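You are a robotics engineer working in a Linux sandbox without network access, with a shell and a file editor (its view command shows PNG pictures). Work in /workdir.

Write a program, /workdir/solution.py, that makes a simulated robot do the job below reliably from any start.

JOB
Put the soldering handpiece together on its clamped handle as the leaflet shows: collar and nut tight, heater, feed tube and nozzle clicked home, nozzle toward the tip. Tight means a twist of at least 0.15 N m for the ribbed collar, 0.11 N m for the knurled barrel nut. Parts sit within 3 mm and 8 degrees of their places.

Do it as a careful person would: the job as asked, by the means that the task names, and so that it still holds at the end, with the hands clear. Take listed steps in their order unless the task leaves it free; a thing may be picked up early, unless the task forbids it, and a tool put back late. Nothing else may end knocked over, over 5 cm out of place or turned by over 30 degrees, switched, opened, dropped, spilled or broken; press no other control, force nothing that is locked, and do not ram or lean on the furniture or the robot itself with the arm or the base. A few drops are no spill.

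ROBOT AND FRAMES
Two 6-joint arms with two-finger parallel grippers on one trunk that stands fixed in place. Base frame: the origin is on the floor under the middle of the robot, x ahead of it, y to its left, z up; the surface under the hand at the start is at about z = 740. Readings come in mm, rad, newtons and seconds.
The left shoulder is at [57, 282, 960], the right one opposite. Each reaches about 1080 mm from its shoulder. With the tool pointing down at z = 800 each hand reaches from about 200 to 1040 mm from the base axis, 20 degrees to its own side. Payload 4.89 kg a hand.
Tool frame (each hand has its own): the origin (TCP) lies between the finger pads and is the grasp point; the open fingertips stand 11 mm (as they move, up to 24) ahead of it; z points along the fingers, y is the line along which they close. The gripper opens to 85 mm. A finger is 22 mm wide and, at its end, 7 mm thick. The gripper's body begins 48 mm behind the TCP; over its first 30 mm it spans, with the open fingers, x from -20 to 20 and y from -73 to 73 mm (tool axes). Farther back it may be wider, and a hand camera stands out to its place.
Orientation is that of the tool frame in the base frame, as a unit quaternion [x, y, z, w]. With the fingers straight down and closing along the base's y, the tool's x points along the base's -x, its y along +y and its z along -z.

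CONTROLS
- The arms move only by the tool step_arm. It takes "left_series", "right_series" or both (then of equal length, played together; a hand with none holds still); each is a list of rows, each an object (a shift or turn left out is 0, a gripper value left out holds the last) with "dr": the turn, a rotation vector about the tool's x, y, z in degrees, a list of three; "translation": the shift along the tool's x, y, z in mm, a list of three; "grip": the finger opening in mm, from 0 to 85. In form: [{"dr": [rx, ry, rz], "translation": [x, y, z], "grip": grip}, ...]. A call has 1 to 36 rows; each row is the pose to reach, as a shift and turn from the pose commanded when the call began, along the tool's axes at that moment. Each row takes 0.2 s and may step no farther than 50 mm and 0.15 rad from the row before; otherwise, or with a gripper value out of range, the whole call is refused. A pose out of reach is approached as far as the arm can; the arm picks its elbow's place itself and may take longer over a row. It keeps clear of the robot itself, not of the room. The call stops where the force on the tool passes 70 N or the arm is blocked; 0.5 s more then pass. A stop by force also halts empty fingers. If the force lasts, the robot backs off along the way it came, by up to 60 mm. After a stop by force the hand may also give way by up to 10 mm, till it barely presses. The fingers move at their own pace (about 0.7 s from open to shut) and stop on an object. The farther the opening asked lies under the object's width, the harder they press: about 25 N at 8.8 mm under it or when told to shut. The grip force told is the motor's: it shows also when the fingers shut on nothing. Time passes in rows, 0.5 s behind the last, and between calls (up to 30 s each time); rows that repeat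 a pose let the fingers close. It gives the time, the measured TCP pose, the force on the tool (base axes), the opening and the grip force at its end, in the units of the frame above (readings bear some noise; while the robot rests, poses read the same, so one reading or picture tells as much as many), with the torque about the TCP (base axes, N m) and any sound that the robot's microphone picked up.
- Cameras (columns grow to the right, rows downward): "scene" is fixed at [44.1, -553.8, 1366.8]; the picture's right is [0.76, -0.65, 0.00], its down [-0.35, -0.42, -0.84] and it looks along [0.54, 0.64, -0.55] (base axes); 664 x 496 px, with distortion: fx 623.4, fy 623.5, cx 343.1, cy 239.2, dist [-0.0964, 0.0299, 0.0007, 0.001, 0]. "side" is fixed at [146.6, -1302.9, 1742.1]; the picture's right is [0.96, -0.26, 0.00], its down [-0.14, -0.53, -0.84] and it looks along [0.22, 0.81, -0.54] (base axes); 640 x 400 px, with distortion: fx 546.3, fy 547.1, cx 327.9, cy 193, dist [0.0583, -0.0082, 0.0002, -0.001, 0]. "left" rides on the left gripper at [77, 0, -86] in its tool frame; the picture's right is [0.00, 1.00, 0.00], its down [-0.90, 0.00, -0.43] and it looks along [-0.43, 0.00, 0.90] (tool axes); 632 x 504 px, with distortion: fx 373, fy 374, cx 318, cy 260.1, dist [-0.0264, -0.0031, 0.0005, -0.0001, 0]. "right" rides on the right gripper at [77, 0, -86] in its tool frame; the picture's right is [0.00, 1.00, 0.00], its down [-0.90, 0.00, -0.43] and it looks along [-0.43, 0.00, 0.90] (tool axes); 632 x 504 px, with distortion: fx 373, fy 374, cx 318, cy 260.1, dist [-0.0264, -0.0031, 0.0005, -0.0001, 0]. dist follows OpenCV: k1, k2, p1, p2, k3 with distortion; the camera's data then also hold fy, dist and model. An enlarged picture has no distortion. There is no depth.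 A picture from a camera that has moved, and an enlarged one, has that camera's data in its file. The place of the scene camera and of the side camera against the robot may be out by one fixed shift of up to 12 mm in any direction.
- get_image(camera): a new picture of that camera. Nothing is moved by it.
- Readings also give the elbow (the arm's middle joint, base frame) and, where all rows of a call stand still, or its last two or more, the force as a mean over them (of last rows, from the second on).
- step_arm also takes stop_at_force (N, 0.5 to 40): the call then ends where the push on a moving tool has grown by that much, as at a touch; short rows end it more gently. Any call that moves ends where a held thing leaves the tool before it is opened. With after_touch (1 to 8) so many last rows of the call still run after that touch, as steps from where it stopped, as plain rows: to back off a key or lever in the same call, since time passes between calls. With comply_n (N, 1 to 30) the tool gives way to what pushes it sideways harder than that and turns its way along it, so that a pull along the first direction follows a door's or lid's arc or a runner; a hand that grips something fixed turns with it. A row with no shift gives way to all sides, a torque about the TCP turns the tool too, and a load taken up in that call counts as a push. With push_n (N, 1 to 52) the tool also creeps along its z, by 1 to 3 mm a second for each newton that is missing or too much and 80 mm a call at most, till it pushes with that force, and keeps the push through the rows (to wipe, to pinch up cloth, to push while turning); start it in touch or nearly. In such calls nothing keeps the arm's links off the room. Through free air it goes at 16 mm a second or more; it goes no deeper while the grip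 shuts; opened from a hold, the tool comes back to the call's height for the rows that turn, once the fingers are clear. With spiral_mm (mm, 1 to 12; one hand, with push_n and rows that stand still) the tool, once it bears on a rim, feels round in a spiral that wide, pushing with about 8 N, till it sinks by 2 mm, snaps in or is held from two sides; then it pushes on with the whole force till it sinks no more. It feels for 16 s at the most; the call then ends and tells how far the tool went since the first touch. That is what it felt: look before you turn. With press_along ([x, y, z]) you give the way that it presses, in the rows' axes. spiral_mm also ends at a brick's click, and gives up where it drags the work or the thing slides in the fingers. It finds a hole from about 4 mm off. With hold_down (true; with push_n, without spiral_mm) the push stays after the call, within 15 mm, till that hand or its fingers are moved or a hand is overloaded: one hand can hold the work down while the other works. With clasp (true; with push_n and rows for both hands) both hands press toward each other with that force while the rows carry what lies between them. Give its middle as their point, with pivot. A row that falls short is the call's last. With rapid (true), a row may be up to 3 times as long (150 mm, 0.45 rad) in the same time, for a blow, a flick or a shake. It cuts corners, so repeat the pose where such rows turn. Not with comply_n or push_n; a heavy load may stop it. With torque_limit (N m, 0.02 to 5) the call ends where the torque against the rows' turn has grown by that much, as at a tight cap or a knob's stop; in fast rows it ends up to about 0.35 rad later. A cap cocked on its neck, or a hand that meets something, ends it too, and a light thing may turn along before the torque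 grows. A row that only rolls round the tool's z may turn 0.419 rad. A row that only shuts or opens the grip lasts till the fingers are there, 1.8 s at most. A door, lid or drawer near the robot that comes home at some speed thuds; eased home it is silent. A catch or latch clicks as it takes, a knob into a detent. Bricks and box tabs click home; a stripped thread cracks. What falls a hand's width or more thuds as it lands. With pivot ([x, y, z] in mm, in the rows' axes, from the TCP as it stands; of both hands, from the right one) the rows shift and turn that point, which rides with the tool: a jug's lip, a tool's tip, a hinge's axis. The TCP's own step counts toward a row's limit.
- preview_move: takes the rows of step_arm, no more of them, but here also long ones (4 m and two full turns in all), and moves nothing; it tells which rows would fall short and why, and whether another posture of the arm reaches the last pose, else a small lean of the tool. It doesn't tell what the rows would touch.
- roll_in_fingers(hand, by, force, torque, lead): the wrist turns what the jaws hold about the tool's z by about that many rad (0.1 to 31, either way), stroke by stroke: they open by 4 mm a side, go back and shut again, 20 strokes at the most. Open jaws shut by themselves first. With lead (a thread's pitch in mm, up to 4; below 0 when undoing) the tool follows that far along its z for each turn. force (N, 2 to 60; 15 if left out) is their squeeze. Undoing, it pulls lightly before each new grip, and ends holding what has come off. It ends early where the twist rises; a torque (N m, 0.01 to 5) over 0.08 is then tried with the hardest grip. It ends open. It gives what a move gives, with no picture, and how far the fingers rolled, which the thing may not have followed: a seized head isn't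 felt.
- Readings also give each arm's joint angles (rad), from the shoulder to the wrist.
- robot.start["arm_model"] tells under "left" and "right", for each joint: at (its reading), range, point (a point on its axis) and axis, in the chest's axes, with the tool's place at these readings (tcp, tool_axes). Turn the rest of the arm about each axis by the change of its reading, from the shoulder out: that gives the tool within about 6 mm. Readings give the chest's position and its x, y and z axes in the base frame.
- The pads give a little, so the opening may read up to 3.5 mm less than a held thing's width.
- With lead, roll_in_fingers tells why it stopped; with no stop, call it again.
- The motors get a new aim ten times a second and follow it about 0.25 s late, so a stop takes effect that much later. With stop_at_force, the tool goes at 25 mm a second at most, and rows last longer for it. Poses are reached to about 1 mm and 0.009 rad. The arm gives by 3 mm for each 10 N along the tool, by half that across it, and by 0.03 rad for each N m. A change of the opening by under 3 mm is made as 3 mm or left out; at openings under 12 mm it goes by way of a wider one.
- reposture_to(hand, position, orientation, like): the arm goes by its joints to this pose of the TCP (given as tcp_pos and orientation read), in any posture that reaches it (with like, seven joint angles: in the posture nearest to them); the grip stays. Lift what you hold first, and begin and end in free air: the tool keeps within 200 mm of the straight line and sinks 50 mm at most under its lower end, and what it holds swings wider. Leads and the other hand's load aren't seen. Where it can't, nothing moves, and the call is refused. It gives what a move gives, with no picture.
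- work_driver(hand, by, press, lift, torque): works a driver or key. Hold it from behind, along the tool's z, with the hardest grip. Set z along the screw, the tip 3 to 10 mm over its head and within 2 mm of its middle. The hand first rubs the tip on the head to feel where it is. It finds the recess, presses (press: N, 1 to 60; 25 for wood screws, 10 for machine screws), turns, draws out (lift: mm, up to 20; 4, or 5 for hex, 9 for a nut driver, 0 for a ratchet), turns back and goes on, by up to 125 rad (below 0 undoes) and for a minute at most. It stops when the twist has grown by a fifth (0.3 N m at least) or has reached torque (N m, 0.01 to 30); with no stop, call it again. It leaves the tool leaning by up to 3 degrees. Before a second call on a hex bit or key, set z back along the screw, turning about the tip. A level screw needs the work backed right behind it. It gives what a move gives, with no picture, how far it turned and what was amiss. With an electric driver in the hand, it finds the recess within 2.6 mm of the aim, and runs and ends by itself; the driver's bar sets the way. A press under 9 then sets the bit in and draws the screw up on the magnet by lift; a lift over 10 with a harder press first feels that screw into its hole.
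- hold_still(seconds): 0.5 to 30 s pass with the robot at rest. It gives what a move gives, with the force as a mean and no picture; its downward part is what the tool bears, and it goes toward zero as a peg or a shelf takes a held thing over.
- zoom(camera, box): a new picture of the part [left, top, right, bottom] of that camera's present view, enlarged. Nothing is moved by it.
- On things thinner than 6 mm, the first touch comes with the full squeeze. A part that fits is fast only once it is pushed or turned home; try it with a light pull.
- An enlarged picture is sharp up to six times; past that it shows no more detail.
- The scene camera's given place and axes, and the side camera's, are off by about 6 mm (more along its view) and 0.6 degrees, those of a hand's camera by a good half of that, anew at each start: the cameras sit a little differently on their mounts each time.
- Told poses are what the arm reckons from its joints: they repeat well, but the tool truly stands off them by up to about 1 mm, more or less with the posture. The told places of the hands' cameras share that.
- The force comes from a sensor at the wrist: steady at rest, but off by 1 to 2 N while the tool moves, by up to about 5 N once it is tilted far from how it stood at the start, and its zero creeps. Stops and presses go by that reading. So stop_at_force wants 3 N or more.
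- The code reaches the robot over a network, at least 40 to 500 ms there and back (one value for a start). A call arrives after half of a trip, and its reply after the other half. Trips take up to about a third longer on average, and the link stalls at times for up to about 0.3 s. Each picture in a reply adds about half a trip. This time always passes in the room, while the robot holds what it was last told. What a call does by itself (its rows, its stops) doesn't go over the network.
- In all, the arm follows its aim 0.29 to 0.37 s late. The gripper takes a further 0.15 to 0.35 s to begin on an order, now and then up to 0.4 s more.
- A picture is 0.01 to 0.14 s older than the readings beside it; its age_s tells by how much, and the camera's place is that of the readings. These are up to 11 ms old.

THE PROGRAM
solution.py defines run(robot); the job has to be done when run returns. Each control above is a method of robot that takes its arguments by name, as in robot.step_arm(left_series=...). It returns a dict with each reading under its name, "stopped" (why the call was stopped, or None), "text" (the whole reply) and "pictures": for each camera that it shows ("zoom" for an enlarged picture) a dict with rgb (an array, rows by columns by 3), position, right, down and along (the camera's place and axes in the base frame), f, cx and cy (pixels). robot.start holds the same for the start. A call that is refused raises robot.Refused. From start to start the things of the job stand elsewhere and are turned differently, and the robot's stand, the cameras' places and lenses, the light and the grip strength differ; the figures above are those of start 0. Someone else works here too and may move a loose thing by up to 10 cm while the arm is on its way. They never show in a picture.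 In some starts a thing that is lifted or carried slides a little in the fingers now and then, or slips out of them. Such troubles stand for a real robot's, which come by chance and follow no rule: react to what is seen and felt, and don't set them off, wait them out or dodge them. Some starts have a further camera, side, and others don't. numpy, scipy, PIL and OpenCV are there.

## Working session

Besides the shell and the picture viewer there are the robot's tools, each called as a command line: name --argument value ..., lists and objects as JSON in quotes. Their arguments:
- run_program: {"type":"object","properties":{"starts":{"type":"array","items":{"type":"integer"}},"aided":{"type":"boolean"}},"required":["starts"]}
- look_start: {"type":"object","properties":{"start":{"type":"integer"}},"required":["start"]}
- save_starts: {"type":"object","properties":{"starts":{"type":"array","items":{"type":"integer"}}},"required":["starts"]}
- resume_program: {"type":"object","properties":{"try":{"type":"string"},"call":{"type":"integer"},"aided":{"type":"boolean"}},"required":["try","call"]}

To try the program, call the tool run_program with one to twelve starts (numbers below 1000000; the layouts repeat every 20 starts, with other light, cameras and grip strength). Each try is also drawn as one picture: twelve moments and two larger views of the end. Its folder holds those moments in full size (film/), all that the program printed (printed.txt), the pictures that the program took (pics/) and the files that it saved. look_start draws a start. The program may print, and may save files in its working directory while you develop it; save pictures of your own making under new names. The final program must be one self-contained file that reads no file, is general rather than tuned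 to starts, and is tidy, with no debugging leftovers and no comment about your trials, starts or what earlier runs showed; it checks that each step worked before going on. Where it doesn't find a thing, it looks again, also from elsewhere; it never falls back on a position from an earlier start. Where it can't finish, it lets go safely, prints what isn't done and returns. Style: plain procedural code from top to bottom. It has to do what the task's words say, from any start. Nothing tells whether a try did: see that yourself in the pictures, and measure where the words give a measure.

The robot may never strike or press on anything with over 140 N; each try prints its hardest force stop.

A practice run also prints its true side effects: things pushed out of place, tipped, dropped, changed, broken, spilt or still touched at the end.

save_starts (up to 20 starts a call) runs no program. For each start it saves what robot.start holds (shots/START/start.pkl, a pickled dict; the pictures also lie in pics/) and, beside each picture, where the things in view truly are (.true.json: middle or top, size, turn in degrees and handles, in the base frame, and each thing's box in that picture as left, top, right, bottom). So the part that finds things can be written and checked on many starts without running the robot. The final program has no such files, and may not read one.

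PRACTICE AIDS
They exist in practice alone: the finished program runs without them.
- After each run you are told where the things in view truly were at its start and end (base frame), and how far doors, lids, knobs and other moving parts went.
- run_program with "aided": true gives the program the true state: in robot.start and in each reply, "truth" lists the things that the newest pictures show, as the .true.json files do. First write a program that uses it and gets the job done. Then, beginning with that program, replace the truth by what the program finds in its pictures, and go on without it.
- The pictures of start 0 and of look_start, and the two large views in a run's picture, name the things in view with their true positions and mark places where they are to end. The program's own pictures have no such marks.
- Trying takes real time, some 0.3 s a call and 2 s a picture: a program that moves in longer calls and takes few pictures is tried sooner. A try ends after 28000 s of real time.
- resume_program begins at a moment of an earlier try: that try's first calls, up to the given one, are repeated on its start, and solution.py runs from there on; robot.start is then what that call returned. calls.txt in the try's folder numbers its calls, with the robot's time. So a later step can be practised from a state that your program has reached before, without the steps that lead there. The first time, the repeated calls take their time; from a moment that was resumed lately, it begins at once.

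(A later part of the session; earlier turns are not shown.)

run_program --starts '[76,77,78,79,80,81,82,83,84,85,86,87]'

```text
start 76: the program ran to its end; ended at 900 s after 401 calls; force stops 0; side effects: none; picture: runs/021_start76/film.png
truly, at the start (base frame, mm): feed bracket middle [640.0, 76.0, 744.0], turned -112.0 degrees; brass spacer middle [431.0, 160.0, 747.0], turned 86.0 degrees; soldering tip middle [550.0, 290.0, 776.0], turned 90.0 degrees; steel barrel middle [554.0, 229.0, 773.0], turned -51.0 degrees; ceramic heater middle [610.0, 290.0, 787.0], turned -90.0 degrees; ribbed collar middle [436.0, -74.0, 753.0], turned 90.0 degrees; knurled barrel nut middle [417.0, 27.0, 747.0], turned -128.0 degrees; feed tube middle [625.0, -50.0, 780.0], turned -90.0 degrees; bent nozzle middle [616.0, -110.0, 772.0], turned 0.0 degrees; orange-banded potentiometer middle [529.0, -263.0, 761.0], turned -90.0 degrees; orange-sleeved lead middle [637.0, -263.0, 760.0]; blue-banded potentiometer middle [529.0, -309.0, 761.0], turned -90.0 degrees; blue-sleeved lead middle [637.0, -309.0, 760.0]; purple-banded potentiometer middle [529.0, -355.0, 761.0], turned -90.0 degrees; purple-sleeved lead middle [637.0, -355.0, 760.0]; leaflet middle [841.0, -9.0, 873.0], turned -98.0 degrees
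truly, at the end (base frame, mm): feed bracket middle [560.0, 68.0, 856.0], turned -89.0 degrees; brass spacer middle [560.0, 80.0, 899.0], turned 147.0 degrees; soldering tip middle [560.0, 80.0, 935.0], turned 74.0 degrees; steel barrel middle [560.0, 80.0, 917.0], turned -69.0 degrees; ceramic heater middle [560.0, 80.0, 895.0], turned -105.0 degrees; ribbed collar middle [560.0, 80.0, 876.0], turned -180.0 degrees; knurled barrel nut middle [560.0, 80.0, 892.0], turned -63.0 degrees; feed tube middle [560.0, 52.0, 884.0], turned -30.0 degrees; bent nozzle middle [561.0, 60.0, 932.0], turned -92.0 degrees; blue-banded potentiometer middle [529.0, -309.0, 761.0], turned -90.0 degrees; purple-banded potentiometer middle [529.0, -355.0, 761.0], turned -90.0 degrees; orange-banded potentiometer middle [529.0, -263.0, 761.0], turned -90.0 degrees; red-banded potentiometer middle [529.0, -401.0, 761.0], turned -90.0 degrees; green-banded potentiometer middle [529.0, -447.0, 761.0], turned -90.0 degrees; blue-sleeved lead middle [637.0, -309.0, 760.0]; purple-sleeved lead middle [637.0, -355.0, 760.0]
#401 The handpiece is assembled.

start 77: the program ran to its end; ended at 934 s after 400 calls; force stops 0; side effects: none; picture: runs/021_start77/film.png
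truly, at the start (base frame, mm): feed bracket middle [644.0, 23.0, 744.0], turned 61.0 degrees; brass spacer middle [439.0, 85.0, 747.0], turned 147.0 degrees; soldering tip middle [550.0, 240.0, 776.0], turned 90.0 degrees; steel barrel middle [657.0, -32.0, 765.0], turned -170.0 degrees; ceramic heater middle [610.0, 240.0, 787.0], turned -90.0 degrees; ribbed collar middle [416.0, -132.0, 753.0], turned 130.0 degrees; knurled barrel nut middle [360.0, -80.0, 747.0], turned 53.0 degrees; feed tube middle [625.0, -100.0, 780.0], turned -90.0 degrees; bent nozzle middle [616.0, -160.0, 772.0], turned 0.0 degrees; orange-banded potentiometer middle [529.0, -313.0, 761.0], turned -90.0 degrees; orange-sleeved lead middle [637.0, -313.0, 760.0]; blue-banded potentiometer middle [529.0, -359.0, 761.0], turned -90.0 degrees; blue-sleeved lead middle [637.0, -359.0, 760.0]; tub of rivets middle [871.0, 409.0, 769.0], turned -77.0 degrees; purple-banded potentiometer middle [529.0, -405.0, 761.0], turned -90.0 degrees; purple-sleeved lead middle [637.0, -405.0, 760.0]
truly, at the end (base frame, mm): feed bracket middle [560.0, 18.0, 856.0], turned -90.0 degrees; brass spacer middle [560.0, 30.0, 899.0], turned 116.0 degrees; soldering tip middle [560.0, 30.0, 935.0], turned 59.0 degrees; steel barrel middle [560.0, 30.0, 917.0], turned -134.0 degrees; ceramic heater middle [560.0, 30.0, 895.0], turned -120.0 degrees; ribbed collar middle [560.0, 30.0, 876.0], turned 174.0 degrees; knurled barrel nut middle [560.0, 30.0, 892.0], turned 101.0 degrees; feed tube middle [560.0, 1.0, 884.0], turned -45.0 degrees; bent nozzle middle [560.0, 10.0, 932.0], turned -92.0 degrees; orange-banded potentiometer middle [529.0, -313.0, 761.0], turned -90.0 degrees; blue-banded potentiometer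 middle [529.0, -359.0, 761.0], turned -90.0 degrees; purple-banded potentiometer middle [529.0, -405.0, 761.0], turned -90.0 degrees; red-banded potentiometer middle [529.0, -451.0, 761.0], turned -90.0 degrees; green-banded potentiometer middle [529.0, -497.0, 761.0], turned -90.0 degrees; orange-sleeved lead middle [637.0, -313.0, 760.0]; blue-sleeved lead middle [637.0, -359.0, 760.0]
#400 The handpiece is assembled.

start 78: the program ran to its end; ended at 1261 s after 528 calls; force stops 0; side effects: none; picture: runs/021_start78/film.png
truly, at the start (base frame, mm): feed bracket middle [761.0, 29.0, 744.0], turned -118.0 degrees; brass spacer middle [572.0, 279.0, 747.0], turned -132.0 degrees; soldering tip middle [650.0, 290.0, 776.0], turned 90.0 degrees; steel barrel middle [779.0, 169.0, 765.0], turned -43.0 degrees; ceramic heater middle [710.0, 290.0, 787.0], turned -90.0 degrees; ribbed collar middle [761.0, -166.0, 753.0], turned -4.0 degrees; knurled barrel nut middle [666.0, -71.0, 747.0], turned 42.0 degrees; feed tube middle [725.0, -50.0, 780.0], turned -90.0 degrees; bent nozzle middle [716.0, -110.0, 772.0], turned 0.0 degrees; orange-banded potentiometer middle [629.0, -263.0, 761.0], turned -90.0 degrees; blue-banded potentiometer middle [629.0, -309.0, 761.0], turned -90.0 degrees; orange-sleeved lead middle [737.0, -263.0, 760.0]; purple-banded potentiometer middle [629.0, -355.0, 761.0], turned -90.0 degrees; blue-sleeved lead middle [737.0, -309.0, 760.0]; red-banded potentiometer middle [629.0, -401.0, 761.0], turned -90.0 degrees; purple-sleeved lead middle [737.0, -355.0, 760.0]
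truly, at the end (base frame, mm): feed bracket middle [661.0, 68.0, 856.0], turned -89.0 degrees; brass spacer middle [660.0, 80.0, 899.0], turned -150.0 degrees; soldering tip middle [660.0, 80.0, 935.0], turned 64.0 degrees; steel barrel middle [660.0, 80.0, 917.0], turned -78.0 degrees; ceramic heater middle [660.0, 80.0, 895.0], turned -105.0 degrees; ribbed collar middle [660.0, 80.0, 876.0], turned 132.0 degrees; knurled barrel nut middle [660.0, 80.0, 892.0], turned 73.0 degrees; feed tube middle [661.0, 52.0, 884.0], turned -30.0 degrees; bent nozzle middle [661.0, 60.0, 932.0], turned -90.0 degrees; blue-banded potentiometer middle [629.0, -309.0, 761.0], turned -90.0 degrees; purple-banded potentiometer middle [629.0, -355.0, 761.0], turned -90.0 degrees; orange-banded potentiometer middle [629.0, -263.0, 761.0], turned -90.0 degrees; red-banded potentiometer middle [629.0, -401.0, 761.0], turned -90.0 degrees; green-banded potentiometer middle [629.0, -447.0, 761.0], turned -90.0 degrees
#121 Setback: the bracket is no longer where it was.
#256 Setback: the collar and its place are not seen clearly.
#265 Setback: the collar and its place are not seen clearly.
#274 Setback: the collar and its place are not seen clearly.
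#528 The handpiece is assembled.

start 79: the program ran to its end; ended at 1820 s after 891 calls; force stops 0; side effects: none; picture: runs/021_start79/film.png
truly, at the start (base frame, mm): feed bracket middle [746.0, 80.0, 744.0], turned -64.0 degrees; brass spacer middle [775.0, -87.0, 747.0], turned -75.0 degrees; soldering tip middle [650.0, 240.0, 776.0], turned 90.0 degrees; steel barrel middle [787.0, 251.0, 765.0], turned -116.0 degrees; ceramic heater middle [710.0, 240.0, 787.0], turned -90.0 degrees; ribbed collar middle [590.0, 105.0, 753.0], turned 166.0 degrees; knurled barrel nut middle [559.0, 44.0, 747.0], turned 55.0 degrees; feed tube middle [725.0, -100.0, 780.0], turned -90.0 degrees; bent nozzle middle [716.0, -160.0, 772.0], turned 0.0 degrees; orange-banded potentiometer middle [629.0, -313.0, 761.0], turned -90.0 degrees; blue-banded potentiometer middle [629.0, -359.0, 761.0], turned -90.0 degrees
truly, at the end (base frame, mm): feed bracket middle [660.0, 19.0, 856.0], turned -89.0 degrees; brass spacer middle [660.0, 30.0, 899.0], turned -60.0 degrees; soldering tip middle [474.0, 23.0, 768.0], turned 85.0 degrees; steel barrel middle [474.0, 23.0, 765.0], turned -123.0 degrees; ceramic heater middle [660.0, 30.0, 895.0], turned -94.0 degrees; ribbed collar middle [660.0, 30.0, 876.0], turned -19.0 degrees; knurled barrel nut middle [559.0, 44.0, 747.0], turned 55.0 degrees; feed tube middle [725.0, -100.0, 780.0], turned -90.0 degrees; bent nozzle middle [716.0, -160.0, 772.0], turned 0.0 degrees; orange-banded potentiometer middle [629.0, -313.0, 761.0], turned -90.0 degrees; blue-banded potentiometer middle [629.0, -359.0, 761.0], turned -90.0 degrees; purple-banded potentiometer middle [629.0, -405.0, 761.0], turned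 -90.0 degrees; red-banded potentiometer middle [629.0, -451.0, 761.0], turned -90.0 degrees; green-banded potentiometer middle [629.0, -497.0, 761.0], turned -90.0 degrees
#93 Setback: the left arm does not reach its aim.
#105 Setback: the left arm does not reach its aim.
#118 Setback: the left arm does not reach its aim.
#140 Setback: the heater is no longer where it was.
#403 Setback: the barrel caught on its way down.
#412 Setback: the barrel and its place are not seen clearly.
#421 Setback: the barrel and its place are not seen clearly.
#453 Setback: the barrel and its place are not seen clearly.
#461 Setback: the barrel and its place are not seen clearly.
#469 Setback: the barrel and its place are not seen clearly.
#502 Setback: the barrel and its place are not seen clearly.
#510 Setback: the barrel and its place are not seen clearly.
#518 Setback: the barrel and its place are not seen clearly.
#548 Setback: the barrel and its place are not seen clearly.
#557 Setback: the barrel and its place are not seen clearly.
#565 Setback: the barrel and its place are not seen clearly.
#597 Setback: the barrel and its place are not seen clearly.
#605 Setback: the barrel and its place are not seen clearly.
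#614 Setback: the barrel and its place are not seen clearly.
#647 Setback: the barrel and its place are not seen clearly.
#656 Setback: the barrel and its place are not seen clearly.
#664 Setback: the barrel and its place are not seen clearly.
#696 Setback: the barrel and its place are not seen clearly.
#704 Setback: the barrel and its place are not seen clearly.
#713 Setback: the barrel and its place are not seen clearly.
#745 Setback: the barrel and its place are not seen clearly.
#754 Setback: the barrel and its place are not seen clearly.
#763 Setback: the barrel and its place are not seen clearly.
#796 Setback: the barrel and its place are not seen clearly.
#805 Setback: the barrel and its place are not seen clearly.
#814 Setback: the barrel and its place are not seen clearly.
#848 Setback: the barrel and its place are not seen clearly.
#857 Setback: the barrel and its place are not seen clearly.
#865 Setback: the barrel and its place are not seen clearly.
#885 Giving up: the barrel could not be fitted.
#891 Not done: barrel, nut, tube, nozzle.

start 80: the program ran to its end; ended at 953 s after 398 calls; force stops 0; side effects: none; picture: runs/021_start80/film.png
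truly, at the start (base frame, mm): feed bracket middle [477.0, -17.0, 744.0], turned 106.0 degrees; brass spacer middle [559.0, -130.0, 747.0], turned -82.0 degrees; soldering tip middle [550.0, 240.0, 776.0], turned 90.0 degrees; steel barrel middle [590.0, 185.0, 773.0], turned -31.0 degrees; ceramic heater middle [610.0, 240.0, 787.0], turned -90.0 degrees; ribbed collar middle [633.0, -17.0, 753.0], turned -8.0 degrees; knurled barrel nut middle [418.0, -128.0, 747.0], turned -124.0 degrees; feed tube middle [625.0, -100.0, 780.0], turned -90.0 degrees; bent nozzle middle [616.0, -160.0, 772.0], turned 0.0 degrees; orange-banded potentiometer middle [529.0, -313.0, 761.0], turned -90.0 degrees; orange-sleeved lead middle [637.0, -313.0, 760.0]; blue-banded potentiometer middle [529.0, -359.0, 761.0], turned -90.0 degrees; blue-sleeved lead middle [637.0, -359.0, 760.0]; purple-banded potentiometer middle [529.0, -405.0, 761.0], turned -90.0 degrees; purple-sleeved lead middle [637.0, -405.0, 760.0]; three-way plug middle [740.0, -317.0, 745.0], turned -90.0 degrees
truly, at the end (base frame, mm): feed bracket middle [560.0, 18.0, 856.0], turned -89.0 degrees; brass spacer middle [560.0, 30.0, 899.0], turned -50.0 degrees; soldering tip middle [560.0, 30.0, 935.0], turned 60.0 degrees; steel barrel middle [560.0, 30.0, 917.0], turned 8.0 degrees; ceramic heater middle [560.0, 30.0, 895.0], turned -119.0 degrees; ribbed collar middle [560.0, 30.0, 876.0], turned 28.0 degrees; knurled barrel nut middle [560.0, 30.0, 892.0], turned -78.0 degrees; feed tube middle [560.0, 2.0, 884.0], turned -46.0 degrees; bent nozzle middle [560.0, 10.0, 932.0], turned -91.0 degrees; orange-banded potentiometer middle [529.0, -313.0, 761.0], turned -90.0 degrees; blue-banded potentiometer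 middle [529.0, -359.0, 761.0], turned -90.0 degrees; purple-banded potentiometer middle [529.0, -405.0, 761.0], turned -90.0 degrees; red-banded potentiometer middle [529.0, -451.0, 761.0], turned -90.0 degrees; green-banded potentiometer middle [529.0, -497.0, 761.0], turned -90.0 degrees; orange-sleeved lead middle [637.0, -313.0, 760.0]; blue-sleeved lead middle [637.0, -359.0, 760.0]
#398 The handpiece is assembled.

start 81: the program ran to its end; ended at 1045 s after 377 calls; force stops 0; side effects: none; picture: runs/021_start81/film.png
truly, at the start (base frame, mm): feed bracket middle [747.0, -110.0, 744.0], turned -152.0 degrees; brass spacer middle [460.0, 154.0, 747.0], turned -122.0 degrees; soldering tip middle [600.0, 240.0, 776.0], turned 90.0 degrees; steel barrel middle [475.0, 44.0, 765.0], turned 39.0 degrees; ceramic heater middle [660.0, 240.0, 787.0], turned -90.0 degrees; ribbed collar middle [534.0, -39.0, 753.0], turned -59.0 degrees; knurled barrel nut middle [701.0, 15.0, 747.0], turned 151.0 degrees; feed tube middle [675.0, -100.0, 780.0], turned -90.0 degrees; bent nozzle middle [666.0, -160.0, 772.0], turned 0.0 degrees; orange-banded potentiometer middle [579.0, -313.0, 761.0], turned -90.0 degrees; orange-sleeved lead middle [687.0, -313.0, 760.0]; blue-banded potentiometer middle [579.0, -359.0, 761.0], turned -90.0 degrees; blue-sleeved lead middle [687.0, -359.0, 760.0]; purple-banded potentiometer middle [579.0, -405.0, 761.0], turned -90.0 degrees
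truly, at the end (base frame, mm): feed bracket middle [610.0, 19.0, 856.0], turned -90.0 degrees; brass spacer middle [610.0, 30.0, 899.0], turned -76.0 degrees; soldering tip middle [610.0, 30.0, 935.0], turned 59.0 degrees; steel barrel middle [610.0, 30.0, 917.0], turned 87.0 degrees; ceramic heater middle [610.0, 30.0, 895.0], turned -94.0 degrees; ribbed collar middle [610.0, 30.0, 876.0], turned -88.0 degrees; knurled barrel nut middle [610.0, 30.0, 892.0], turned 110.0 degrees; feed tube middle [610.0, 2.0, 884.0], turned -44.0 degrees; bent nozzle middle [610.0, 11.0, 932.0], turned -91.0 degrees; orange-banded potentiometer middle [579.0, -313.0, 761.0], turned -90.0 degrees; blue-banded potentiometer middle [579.0, -359.0, 761.0], turned -90.0 degrees; purple-banded potentiometer middle [579.0, -405.0, 761.0], turned -90.0 degrees; red-banded potentiometer middle [579.0, -451.0, 761.0], turned -90.0 degrees; green-banded potentiometer middle [579.0, -497.0, 761.0], turned -90.0 degrees; orange-sleeved lead middle [687.0, -313.0, 760.0]; blue-sleeved lead middle [687.0, -359.0, 760.0]
#377 The handpiece is assembled.

start 82: the program ran to its end; ended at 935 s after 388 calls; force stops 0; side effects: none; picture: runs/021_start82/film.png
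truly, at the start (base frame, mm): feed bracket middle [616.0, -229.0, 744.0], turned -106.0 degrees; brass spacer middle [487.0, 228.0, 747.0], turned 61.0 degrees; soldering tip middle [550.0, 240.0, 776.0], turned 90.0 degrees; steel barrel middle [692.0, 67.0, 765.0], turned 170.0 degrees; ceramic heater middle [610.0, 240.0, 787.0], turned -90.0 degrees; ribbed collar middle [405.0, 78.0, 753.0], turned 90.0 degrees; knurled barrel nut middle [474.0, -168.0, 747.0], turned 134.0 degrees; feed tube middle [625.0, -100.0, 780.0], turned -90.0 degrees; bent nozzle middle [616.0, -160.0, 772.0], turned 0.0 degrees; orange-banded potentiometer middle [529.0, -313.0, 761.0], turned -90.0 degrees; orange-sleeved lead middle [637.0, -313.0, 760.0]; blue-banded potentiometer middle [529.0, -359.0, 761.0], turned -90.0 degrees; blue-sleeved lead middle [637.0, -359.0, 760.0]; purple-banded potentiometer middle [529.0, -405.0, 761.0], turned -90.0 degrees; purple-sleeved lead middle [637.0, -405.0, 760.0]; red-banded potentiometer middle [529.0, -451.0, 761.0], turned -90.0 degrees
truly, at the end (base frame, mm): feed bracket middle [560.0, 18.0, 856.0], turned -90.0 degrees; brass spacer middle [560.0, 30.0, 899.0], turned 32.0 degrees; soldering tip middle [560.0, 30.0, 935.0], turned 59.0 degrees; steel barrel middle [560.0, 30.0, 917.0], turned 142.0 degrees; ceramic heater middle [560.0, 30.0, 895.0], turned -120.0 degrees; ribbed collar middle [560.0, 30.0, 876.0], turned 120.0 degrees; knurled barrel nut middle [560.0, 30.0, 892.0], turned -178.0 degrees; feed tube middle [560.0, 2.0, 884.0], turned -44.0 degrees; bent nozzle middle [560.0, 10.0, 932.0], turned -90.0 degrees; orange-banded potentiometer middle [529.0, -313.0, 761.0], turned -90.0 degrees; blue-banded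 potentiometer middle [529.0, -359.0, 761.0], turned -90.0 degrees; purple-banded potentiometer middle [529.0, -405.0, 761.0], turned -90.0 degrees; red-banded potentiometer middle [529.0, -451.0, 761.0], turned -90.0 degrees; green-banded potentiometer middle [529.0, -497.0, 761.0], turned -90.0 degrees; orange-sleeved lead middle [637.0, -313.0, 760.0]; blue-sleeved lead middle [637.0, -359.0, 760.0]
#388 The handpiece is assembled.

start 83: the program ran to its end; ended at 1045 s after 393 calls; force stops 0; side effects: none; picture: runs/021_start83/film.png
truly, at the start (base frame, mm): feed bracket middle [464.0, 182.0, 744.0], turned -109.0 degrees; brass spacer middle [542.0, 9.0, 747.0], turned 95.0 degrees; soldering tip middle [550.0, 340.0, 776.0], turned 90.0 degrees; steel barrel middle [517.0, 241.0, 765.0], turned 24.0 degrees; ceramic heater middle [610.0, 340.0, 787.0], turned -90.0 degrees; ribbed collar middle [678.0, -94.0, 753.0], turned 4.0 degrees; knurled barrel nut middle [686.0, 0.0, 747.0], turned -172.0 degrees; feed tube middle [625.0, 0.0, 780.0], turned -90.0 degrees; bent nozzle middle [616.0, -60.0, 772.0], turned 0.0 degrees; orange-banded potentiometer middle [529.0, -213.0, 761.0], turned -90.0 degrees; orange-sleeved lead middle [637.0, -212.0, 760.0]; blue-banded potentiometer middle [529.0, -259.0, 761.0], turned -90.0 degrees; blue-sleeved lead middle [637.0, -259.0, 760.0]; purple-banded potentiometer middle [529.0, -305.0, 761.0], turned -90.0 degrees; purple-sleeved lead middle [637.0, -304.0, 760.0]; three-way plug middle [741.0, -217.0, 745.0], turned -90.0 degrees
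truly, at the end (base frame, mm): feed bracket middle [560.0, 119.0, 856.0], turned -89.0 degrees; brass spacer middle [560.0, 130.0, 899.0], turned 156.0 degrees; soldering tip middle [560.0, 130.0, 935.0], turned 76.0 degrees; steel barrel middle [560.0, 130.0, 917.0], turned 15.0 degrees; ceramic heater middle [560.0, 130.0, 895.0], turned -104.0 degrees; ribbed collar middle [560.0, 130.0, 876.0], turned 178.0 degrees; knurled barrel nut middle [560.0, 130.0, 892.0], turned -138.0 degrees; feed tube middle [560.0, 102.0, 884.0], turned -45.0 degrees; bent nozzle middle [560.0, 111.0, 932.0], turned -90.0 degrees; red-banded potentiometer middle [529.0, -351.0, 761.0], turned -90.0 degrees; purple-banded potentiometer middle [529.0, -305.0, 761.0], turned -90.0 degrees; green-banded potentiometer middle [529.0, -397.0, 761.0], turned -90.0 degrees; blue-banded potentiometer middle [529.0, -259.0, 761.0], turned -90.0 degrees; orange-banded potentiometer middle [529.0, -213.0, 761.0], turned -90.0 degrees; red-sleeved lead middle [637.0, -350.0, 760.0]; purple-sleeved lead middle [637.0, -304.0, 760.0]
#393 The handpiece is assembled.

start 84: the program ran to its end; ended at 1489 s after 639 calls; force stops 0; side effects: none; picture: runs/021_start84/film.png
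truly, at the start (base frame, mm): feed bracket middle [679.0, 53.0, 744.0], turned 54.0 degrees; brass spacer middle [666.0, -7.0, 747.0], turned 19.0 degrees; soldering tip middle [550.0, 240.0, 776.0], turned 90.0 degrees; steel barrel middle [673.0, 313.0, 765.0], turned 140.0 degrees; ceramic heater middle [610.0, 240.0, 787.0], turned -90.0 degrees; ribbed collar middle [670.0, 116.0, 753.0], turned -105.0 degrees; knurled barrel nut middle [622.0, 36.0, 747.0], turned -172.0 degrees; feed tube middle [625.0, -100.0, 780.0], turned -90.0 degrees; bent nozzle middle [616.0, -160.0, 772.0], turned 0.0 degrees; orange-banded potentiometer middle [529.0, -313.0, 761.0], turned -90.0 degrees; orange-sleeved lead middle [637.0, -313.0, 760.0]; blue-banded potentiometer middle [529.0, -359.0, 761.0], turned -90.0 degrees; blue-sleeved lead middle [637.0, -359.0, 760.0]; purple-banded potentiometer middle [529.0, -405.0, 761.0], turned -90.0 degrees; purple-sleeved lead middle [637.0, -405.0, 760.0]; red-banded potentiometer middle [529.0, -451.0, 761.0], turned -90.0 degrees
truly, at the end (base frame, mm): feed bracket middle [560.0, 18.0, 856.0], turned -89.0 degrees; brass spacer middle [560.0, 30.0, 899.0], turned 67.0 degrees; soldering tip middle [560.0, 30.0, 935.0], turned 60.0 degrees; steel barrel middle [560.0, 30.0, 917.0], turned 119.0 degrees; ceramic heater middle [560.0, 30.0, 895.0], turned -120.0 degrees; ribbed collar middle [560.0, 30.0, 876.0], turned 28.0 degrees; knurled barrel nut middle [560.0, 30.0, 892.0], turned -32.0 degrees; feed tube middle [560.0, 2.0, 884.0], turned -127.0 degrees; bent nozzle middle [561.0, 10.0, 932.0], turned -91.0 degrees; orange-banded potentiometer middle [529.0, -313.0, 761.0], turned -90.0 degrees; blue-banded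 potentiometer middle [529.0, -359.0, 761.0], turned -90.0 degrees; purple-banded potentiometer middle [529.0, -405.0, 761.0], turned -90.0 degrees; red-banded potentiometer middle [529.0, -451.0, 761.0], turned -90.0 degrees; green-banded potentiometer middle [529.0, -497.0, 761.0], turned -90.0 degrees; orange-sleeved lead middle [637.0, -313.0, 760.0]; blue-sleeved lead middle [637.0, -359.0, 760.0]
#151 Setback: the collar is no longer where it was.
#220 Setback: the collar is no longer where it was.
#497 Setback: the tube slipped out of the fingers.
#639 The handpiece is assembled.

start 85: the program ran to its end; ended at 1235 s after 639 calls; force stops 0; side effects: none; picture: runs/021_start85/film.png
truly, at the start (base frame, mm): feed bracket middle [761.0, -233.0, 744.0], turned 144.0 degrees; brass spacer middle [437.0, 183.0, 747.0], turned 98.0 degrees; soldering tip middle [600.0, 240.0, 776.0], turned 90.0 degrees; steel barrel middle [426.0, -35.0, 765.0], turned -154.0 degrees; ceramic heater middle [660.0, 240.0, 787.0], turned -90.0 degrees; ribbed collar middle [672.0, 74.0, 753.0], turned 163.0 degrees; knurled barrel nut middle [430.0, -224.0, 747.0], turned 116.0 degrees; feed tube middle [675.0, -100.0, 780.0], turned -90.0 degrees; bent nozzle middle [666.0, -160.0, 772.0], turned 0.0 degrees; orange-banded potentiometer middle [579.0, -313.0, 761.0], turned -90.0 degrees; blue-banded potentiometer middle [579.0, -359.0, 761.0], turned -90.0 degrees; purple-banded potentiometer middle [579.0, -405.0, 761.0], turned -90.0 degrees; orange-sleeved lead middle [687.0, -313.0, 760.0]; blue-sleeved lead middle [687.0, -359.0, 760.0]; red-banded potentiometer middle [579.0, -451.0, 761.0], turned -90.0 degrees; purple-sleeved lead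 middle [687.0, -405.0, 760.0]
truly, at the end (base frame, mm): feed bracket middle [610.0, 19.0, 856.0], turned -90.0 degrees; brass spacer middle [610.0, 30.0, 899.0], turned 64.0 degrees; soldering tip middle [610.0, 30.0, 935.0], turned 53.0 degrees; steel barrel middle [610.0, 29.0, 917.0], turned -126.0 degrees; ceramic heater middle [610.0, 30.0, 895.0], turned -123.0 degrees; ribbed collar middle [610.0, 30.0, 876.0], turned -177.0 degrees; knurled barrel nut middle [430.0, -224.0, 747.0], turned 116.0 degrees; feed tube middle [675.0, -100.0, 780.0], turned -90.0 degrees; bent nozzle middle [666.0, -160.0, 772.0], turned 0.0 degrees; orange-banded potentiometer middle [579.0, -313.0, 761.0], turned -90.0 degrees; blue-banded potentiometer middle [579.0, -359.0, 761.0], turned -90.0 degrees; purple-banded potentiometer middle [579.0, -405.0, 761.0], turned -90.0 degrees; red-banded potentiometer middle [579.0, -451.0, 761.0], turned -90.0 degrees; green-banded potentiometer middle [579.0, -497.0, 761.0], turned -90.0 degrees; orange-sleeved lead middle [687.0, -313.0, 760.0]; blue-sleeved lead middle [687.0, -359.0, 760.0]
#127 Setback: the bracket slipped out of the fingers.
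#236 Setback: the collar is no longer where it was.
#327 Setback: the collar slipped out of the fingers.
#398 Setback: the collar is no longer where it was.
#600 Setback: the left arm does not reach its aim.
#609 Setback: the left arm does not reach its aim.
#618 Setback: the left arm does not reach its aim.
#627 Setback: the left arm does not reach its aim.
#633 Giving up: the nut could not be fitted.
#639 Not done: nut, tube, nozzle.

start 86: the program ran to its end; ended at 1355 s after 627 calls; force stops 0; side effects: none; picture: runs/021_start86/film.png
truly, at the start (base frame, mm): feed bracket middle [676.0, 73.0, 744.0], turned 97.0 degrees; brass spacer middle [423.0, -73.0, 747.0], turned 48.0 degrees; soldering tip middle [550.0, 240.0, 776.0], turned 90.0 degrees; steel barrel middle [709.0, 131.0, 765.0], turned -118.0 degrees; ceramic heater middle [610.0, 240.0, 787.0], turned -90.0 degrees; ribbed collar middle [366.0, 0.0, 753.0], turned -105.0 degrees; knurled barrel nut middle [638.0, -244.0, 747.0], turned -106.0 degrees; feed tube middle [625.0, -100.0, 780.0], turned -90.0 degrees; bent nozzle middle [616.0, -160.0, 772.0], turned 0.0 degrees; orange-banded potentiometer middle [529.0, -313.0, 761.0], turned -90.0 degrees; orange-sleeved lead middle [637.0, -313.0, 760.0]; blue-banded potentiometer middle [529.0, -359.0, 761.0], turned -90.0 degrees; blue-sleeved lead middle [637.0, -359.0, 760.0]; purple-banded potentiometer middle [529.0, -405.0, 761.0], turned -90.0 degrees; leaflet middle [851.0, -47.0, 873.0], turned -88.0 degrees; purple-sleeved lead middle [637.0, -405.0, 760.0]
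truly, at the end (base frame, mm): feed bracket middle [560.0, 18.0, 856.0], turned -90.0 degrees; brass spacer middle [560.0, 30.0, 899.0], turned 96.0 degrees; soldering tip middle [560.0, 30.0, 935.0], turned 139.0 degrees; steel barrel middle [560.0, 30.0, 917.0], turned -144.0 degrees; ceramic heater middle [560.0, 30.0, 895.0], turned -119.0 degrees; ribbed collar middle [560.0, 30.0, 876.0], turned 149.0 degrees; knurled barrel nut middle [560.0, 30.0, 892.0], turned -71.0 degrees; feed tube middle [560.0, 1.0, 884.0], turned -41.0 degrees; bent nozzle middle [560.0, 10.0, 932.0], turned -90.0 degrees; orange-banded potentiometer middle [529.0, -313.0, 761.0], turned -90.0 degrees; blue-banded potentiometer middle [529.0, -359.0, 761.0], turned -90.0 degrees; purple-banded potentiometer middle [529.0, -405.0, 761.0], turned -90.0 degrees; red-banded potentiometer middle [529.0, -451.0, 761.0], turned -90.0 degrees; green-banded potentiometer middle [529.0, -497.0, 761.0], turned -90.0 degrees; orange-sleeved lead middle [637.0, -313.0, 760.0]; blue-sleeved lead middle [637.0, -359.0, 760.0]
#152 Setback: the collar is no longer where it was.
#297 Setback: the tip slipped out of the fingers.
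#424 Setback: the barrel slipped out of the fingers.
#627 The handpiece is assembled.

start 87: the program ran to its end; ended at 1265 s after 434 calls; force stops 0; side effects: none; picture: runs/021_start87/film.png
truly, at the start (base frame, mm): feed bracket middle [654.0, 9.0, 744.0], turned 171.0 degrees; brass spacer middle [462.0, 161.0, 747.0], turned -26.0 degrees; soldering tip middle [550.0, 240.0, 776.0], turned 90.0 degrees; steel barrel middle [337.0, -26.0, 765.0], turned -162.0 degrees; ceramic heater middle [610.0, 240.0, 787.0], turned -90.0 degrees; ribbed collar middle [568.0, -58.0, 753.0], turned 38.0 degrees; knurled barrel nut middle [681.0, 85.0, 747.0], turned -147.0 degrees; feed tube middle [625.0, -100.0, 780.0], turned -90.0 degrees; bent nozzle middle [616.0, -160.0, 772.0], turned 0.0 degrees; orange-banded potentiometer middle [529.0, -313.0, 761.0], turned -90.0 degrees; orange-sleeved lead middle [637.0, -313.0, 760.0]; leaflet middle [833.0, 88.0, 873.0], turned -93.0 degrees; blue-banded potentiometer middle [529.0, -359.0, 761.0], turned -90.0 degrees; blue-sleeved lead middle [637.0, -359.0, 760.0]; purple-banded potentiometer middle [529.0, -405.0, 761.0], turned -90.0 degrees; three-way plug middle [740.0, -317.0, 745.0], turned -90.0 degrees
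truly, at the end (base frame, mm): feed bracket middle [560.0, 19.0, 856.0], turned -90.0 degrees; brass spacer middle [560.0, 30.0, 899.0], turned -55.0 degrees; soldering tip middle [560.0, 30.0, 935.0], turned 60.0 degrees; steel barrel middle [560.0, 30.0, 917.0], turned -121.0 degrees; ceramic heater middle [560.0, 30.0, 895.0], turned -120.0 degrees; ribbed collar middle [560.0, 30.0, 876.0], turned -176.0 degrees; knurled barrel nut middle [560.0, 30.0, 892.0], turned -102.0 degrees; feed tube middle [561.0, 2.0, 884.0], turned -45.0 degrees; bent nozzle middle [561.0, 11.0, 932.0], turned -90.0 degrees; orange-banded potentiometer middle [529.0, -313.0, 761.0], turned -90.0 degrees; blue-banded potentiometer middle [529.0, -359.0, 761.0], turned -90.0 degrees; purple-banded potentiometer middle [529.0, -405.0, 761.0], turned -90.0 degrees; red-banded potentiometer middle [529.0, -451.0, 761.0], turned -90.0 degrees; green-banded potentiometer middle [529.0, -497.0, 761.0], turned -90.0 degrees; orange-sleeved lead middle [637.0, -313.0, 760.0]; blue-sleeved lead middle [637.0, -359.0, 760.0]
#434 The handpiece is assembled.
```

```bash
cd /workdir; cat lg.sh; ./lg.sh runs/021_start85 585 612 230; echo ------; ./lg.sh runs/021_start79 80 108 230
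```

```text
#!/bin/bash
# lg.sh RUNDIR FROMCALL TOCALL [width]
awk -v a=$2 -v b=$3 '{ if (match($0,/^ *#[0-9]+/)) {n=substr($0,RSTART,RLENGTH); gsub(/[^0-9]/,"",n); c=n+0} ; if (c>=a && c<=b) print }' /workdir/runs/$1/log.txt | grep -v -E '^       [a-z]+ \[' | sed 's/: the force on the tool changed.*//; s/_series//; s/step_arm //; s/stop_at_force/F/' | cut -c1-${4:-170}
------awk: fatal: cannot open file `/workdir/runs/runs/021_start85/log.txt' for reading: No such file or directory
awk: fatal: cannot open file `/workdir/runs/runs/021_start79/log.txt' for reading: No such file or directory
```

```bash
cd /workdir && ./lg.sh runs/021_start79 352 414 210
```

```text
awk: fatal: cannot open file `/workdir/runs/runs/021_start79/log.txt' for reading: No such file or directory
```

```bash
cd /workdir && ./lg.sh 021_start85 585 604 260; echo ------; ./lg.sh 021_start79 80 96 260; echo -----; ./lg.sh 021_start79 356 408 200
```

```text
   #585 t=1127 {'left': 16, 'F': 7} [610.9, 28.9, 1003.6] F [-0.2, 0.1, 0.2] w 12.4 | 
enter barrel False depth 12.2
   #586 t=1132 {'left': 32, 'F': 4} [611.0, 29.2, 958.4] F [0.1, -0.3, -0.2] w 12.4 | stopped in row 26 (left hand)
sunk barrel 14.3
   #588 t=1136 {'left': 11, 'F': 6} [610.9, 29.1, 944.3] F [0.4, -0.2, 0.8] w 12.4 | stopped in row 11 (left hand)
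sunk barrel 0.2
watch right ahead 39 theirs -28 azimuth 29 [0.04 0.05 0.27 0.32 0.75] 30
examine barrel 0.70 [ 2.25  0.47 -0.97] [ 0.1  -0.36  0.86 -0.24  0.47 -0.  ] over 0.9
== snap carried_barrel call 595 t 1144.2 cpu 321
== snap done_barrel call 595 t 1144.2 cpu 321
way nut fit left 0.8 slant 0 0 [ 0.    0.   28.72] 37 34 over 0 spin 0
   #598 t=1157 {'left': 17} [431.1, -223.4, 966.8] F [0.0, -0.5, 0.7] w 37.6 | left hand out of reach, approached as far as the arm can: row 12 (row 12: the arm would meet the other arm; short by 14.0 mm and 0.0 rad)
   #599 t=1157 {'left': 5} [431.3, -223.3, 967.2] F [0.0, -0.5, 1.0] w 37.6 | left hand out of reach, approached as far as the arm can: row 1 (row 1: the arm would meet the other arm; short by 34.0 mm and 0.0 rad)
   #600 t=1158 {'left': 5} [431.3, -223.3, 967.2] F [0.0, -0.1, 0.8] w 37.6 | left hand out of reach, approached as far as the arm can: row 1 (row 1: the arm would meet the other arm; short by 35.0 mm and 0.0 rad)
Setback: the left arm does not reach its aim.
== snap setback_nut call 606 t 1168.1 cpu 325
way nut fit left 0.8 slant 0 0 [ 0.    0.   28.72] 37 34 over 0 spin 0
------
   #82 t=154 {'left': 10, 'F': 5} [710.7, 240.5, 826.8] F [-0.1, -0.1, 0.2] w 18.8 | 
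   #83 t=157 {'left': 7, 'F': 5} [710.9, 240.3, 802.2] F [-0.3, 0.0, 0.5] w 18.8 | 
watch right ahead 37 theirs -17 azimuth 37 [0.04 0.08 0.25 0.38 0.7 ] 27
gauge heater wide [0.65 0.82 0.01 0.68] slid [6.97 0.98 5.5 ] [-0.09  0.04 -0.  ] [0.08 0.83 0.03] [-0.1  -1.06 -0.17]
align heater off [-6.39  2.11  9.03] tilts [ 0.16 -0.16  0.  ]
Setback: the left arm does not reach its aim.
watch right ahead 37 theirs -17 azimuth 27 [0.04 0.08 0.26 0.37 0.72] 30
gauge heater wide [ 0.53  0.81 -0.05  0.84] slid [ 3.64 -0.48  1.06] [-0.17  0.05 -0.  ] [ 0.11  0.87 -0.11] [ 0.06 -1.03 -0.15]
align heater off [-3.76 -0.44 13.02] tilts [0.11 0.16 0.  ]
Setback: the left arm does not reach its aim.
watch right ahead 37 theirs -17 azimuth 17 [0.04 0.08 0.24 0.39 0.68] 30
gauge heater wide [ 0.52  0.81 -0.02  0.81] slid [ 3.95  0.08 -0.69] [-0.16  5.95  0.02] [ 0.03  0.6  -0.06] [ 0.14 -0.95 -0.04]
align heater off [-3.95  0.53 15.46] tilts [0.18 5.74 0.  ]
Setback: the left arm does not reach its aim.
-----
   #357 t=797 {'left': 9, 'F': 5} [643.6, 241.1, 810.7] F [-0.7, -0.1, 0.1] w 22.8 | 
   #358 t=799 {'left': 7, 'F': 5} [647.1, 240.3, 785.9] F [-0.5, -0.2, -0.2] w 23.2 | 
watch right ahead 37 theirs -32 azimuth 27 [0.27 0.31 0.49 0.54 1.01] 24
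gauge tip wide [0.78 0.89 0.85 0.82] slid [ 0.02  0.34 -0.01] [-0.07  0.06  0.01] [0.22 0.53 0.12] [ 0.22 -0.61 -0.08]
align tip off [ 0.84 -0.41 13.73] tilts [ 0.15  0.35 -0.  ]
gauge tip  [0.69 0.85 0.88 0.83] slid [-0.01  0.01 -0.05] [-0.    0.25  0.  ] [0.48 0.54 0.1 ] [ 0.1  -0.44 -0.09]
align tip off [-0.27  0.29 -0.08] tilts [ 0.17  0.59 -0.  ]
   #370 t=823 {'left': 16, 'F': 7} [657.3, 31.4, 960.2] F [-0.4, -0.4, 0.0] w 8.8 | 
enter tip False depth 11.8
   #371 t=826 {'left': 10, 'F': 4} [657.6, 31.3, 944.9] F [0.0, -0.5, 0.8] w 8.8 | stopped in row 10 (left hand)
sunk tip 0.4
watch right ahead 37 theirs -32 azimuth 27 [0.03 0.07 0.25 0.35 0.7 ] 27
examine tip 0.70 [ 0.9  -0.06 -0.84] [-0.12  0.25  1.25 -0.02 -0.09 -0.  ] over 1.3
== snap carried_tip call 377 t 833.4 cpu 161
== snap done_tip call 377 t 833.4 cpu 162
way barrel fit left 0.3 slant 10 10 [ 5.73  0.   50.88] 27 21 over 0 spin 0
confirm barrel 0.92 [ 0.34 -0.71 -0.  ]
   #382 t=849 {'left': 4, 'F': 5} [780.7, 252.9, 815.5] F [-0.1, -0.6, 0.1] w 26.8 | 
   #383 t=851 {'left': 7, 'F': 5} [785.1, 251.4, 791.0] F [-0.4, -0.3, 0.2] w 26.8 | 
watch right ahead 37 theirs -32 azimuth 27 [0.03 0.07 0.25 0.35 0.71] 25
gauge barrel wide [0.88 0.83 0.7  0.68] slid [-0.98  0.34  0.37] [ 0.06 -0.11 -0.01] [0.18 0.8  0.23] [-0.44 -0.81  0.25]
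align barrel off [ 0.45 -0.6  14.05] tilts [-0.05  0.26  0.  ]
gauge barrel  [0.85 0.87 0.73 0.67] slid [0.1  0.   0.01] [-0.03 -0.22  0.  ] [0.2  0.75 0.26] [-0.57 -0.82  0.26]
align barrel off [-0.45  0.07  0.01] tilts [0.01 0.04 0.  ]
gauge barrel  [0.85 0.87 0.78 0.7 ] slid [ 0.07 -0.    0.  ] [-0.12 -0.11  0.02] [0.11 0.77 0.24] [-0.65 -0.93  0.36]
align barrel off [-0.42  0.09  0.01] tilts [ 0.13 -0.06  0.  ]
   #398 t=876 {'left': 16, 'F': 7} [657.4, 31.2, 1002.6] F [0.1, -0.6, -0.2] w 12.8 | 
enter barrel False depth 12.0
   #399 t=881 {'left': 32, 'F': 4} [657.3, 31.1, 958.2] F [0.0, -0.3, 1.1] w 12.8 | stopped in row 26 (left hand)
sunk barrel 15.4
   #401 t=884 {'left': 11, 'F': 6} [657.2, 30.9, 957.9] F [-0.3, -0.5, 0.5] w 12.8 | stopped in row 5 (left hand)
sunk barrel 15.1
   #403 t=887 {'left': 11, 'F': 6} [657.2, 31.9, 958.0] F [-0.2, -0.8, 0.8] w 12.8 | stopped in row 5 (left hand)
sunk barrel 15.2
Setback: the barrel caught on its way down.
watch right ahead 37 theirs -32 azimuth 17 [0.04 0.07 0.25 0.35 0.71] 25
gauge barrel wide [ 0.89  0.14  0.75 -0.03] slid [ 0.02 -0.01 -0.06] [-0.1  -0.07  0.02] [0.02 0.62 0.03] [-0.41 -0.74  0.16]
Setback: the barrel and its place are not seen clearly.
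watch right ahead 37 theirs -32 azimuth 7 [0.04 0.07 0.25 0.35 0.71] 25
gauge barrel wide [ 0.86  0.12  0.77 -0.04] slid [-0.34  0.02 -0.03] [-0.12 -0.05  0.02] [ 0.65  0.19 -0.04] [-0.36 -0.4   0.27]
Setback: the barrel and its place are not seen clearly.
```

```bash
cd /workdir && ls runs/021_start79/d0[789]* runs/021_start79/d4[0-3]* | xargs -n1 basename | tr '\n' ' '; cat dm.py; ./py dm.py runs/021_start79 '07*pick*' '08*' '09*' '40*' '41[0-2]*' -c 4 -s 0.6
```

```text
d080_pick.jpg d089_gauge.jpg d090_gauge.jpg d411_gauge.jpg d412_gauge.jpg d420_gauge.jpg d421_gauge.jpg import sys,cv2,glob,numpy as np,argparse
a=argparse.ArgumentParser(); a.add_argument('dir'); a.add_argument('pats',nargs='*',default=['*']); a.add_argument('-c',type=int,default=4); a.add_argument('-s',type=float,default=.7); a.add_argument('-o',default='tmp/m.png'); a.add_argument('-k',type=int,default=0);a.add_argument('-m',type=int,default=24)
a=a.parse_args()
d=glob.glob(f'runs/{a.dir}*')[0] if not a.dir.startswith('runs') else a.dir
fs=sorted({f for p in a.pats for f in glob.glob(f'{d}/d{p}.jpg')+glob.glob(f'{d}/pics/{p}_*.png')*(p[0].isdigit() and '*' not in p)},key=lambda f:f.split('/')[-1].lstrip('d'))[a.k:a.k+a.m]
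ims=[]
for f in fs:
    im=cv2.imread(f)[::-1,::-1]
    if f.endswith('png'): im=(255*(im/255.)**.7).astype(np.uint8)
    im=cv2.resize(im,(int(632*a.s),int(504*a.s)),interpolation=cv2.INTER_AREA)
    cv2.putText(im,f.split('/')[-1][:-4],(5,18),0,0.55,(0,0,0),4);cv2.putText(im,f.split('/')[-1][:-4],(5,18),0,0.55,(0,255,255),1); ims.append(im)
while len(ims)%a.c: ims.append(ims[0]*0)
cv2.imwrite(a.o,np.vstack([np.hstack(ims[i:i+a.c]) for i in range(0,len(ims),a.c)])); print(len(fs))
5
```

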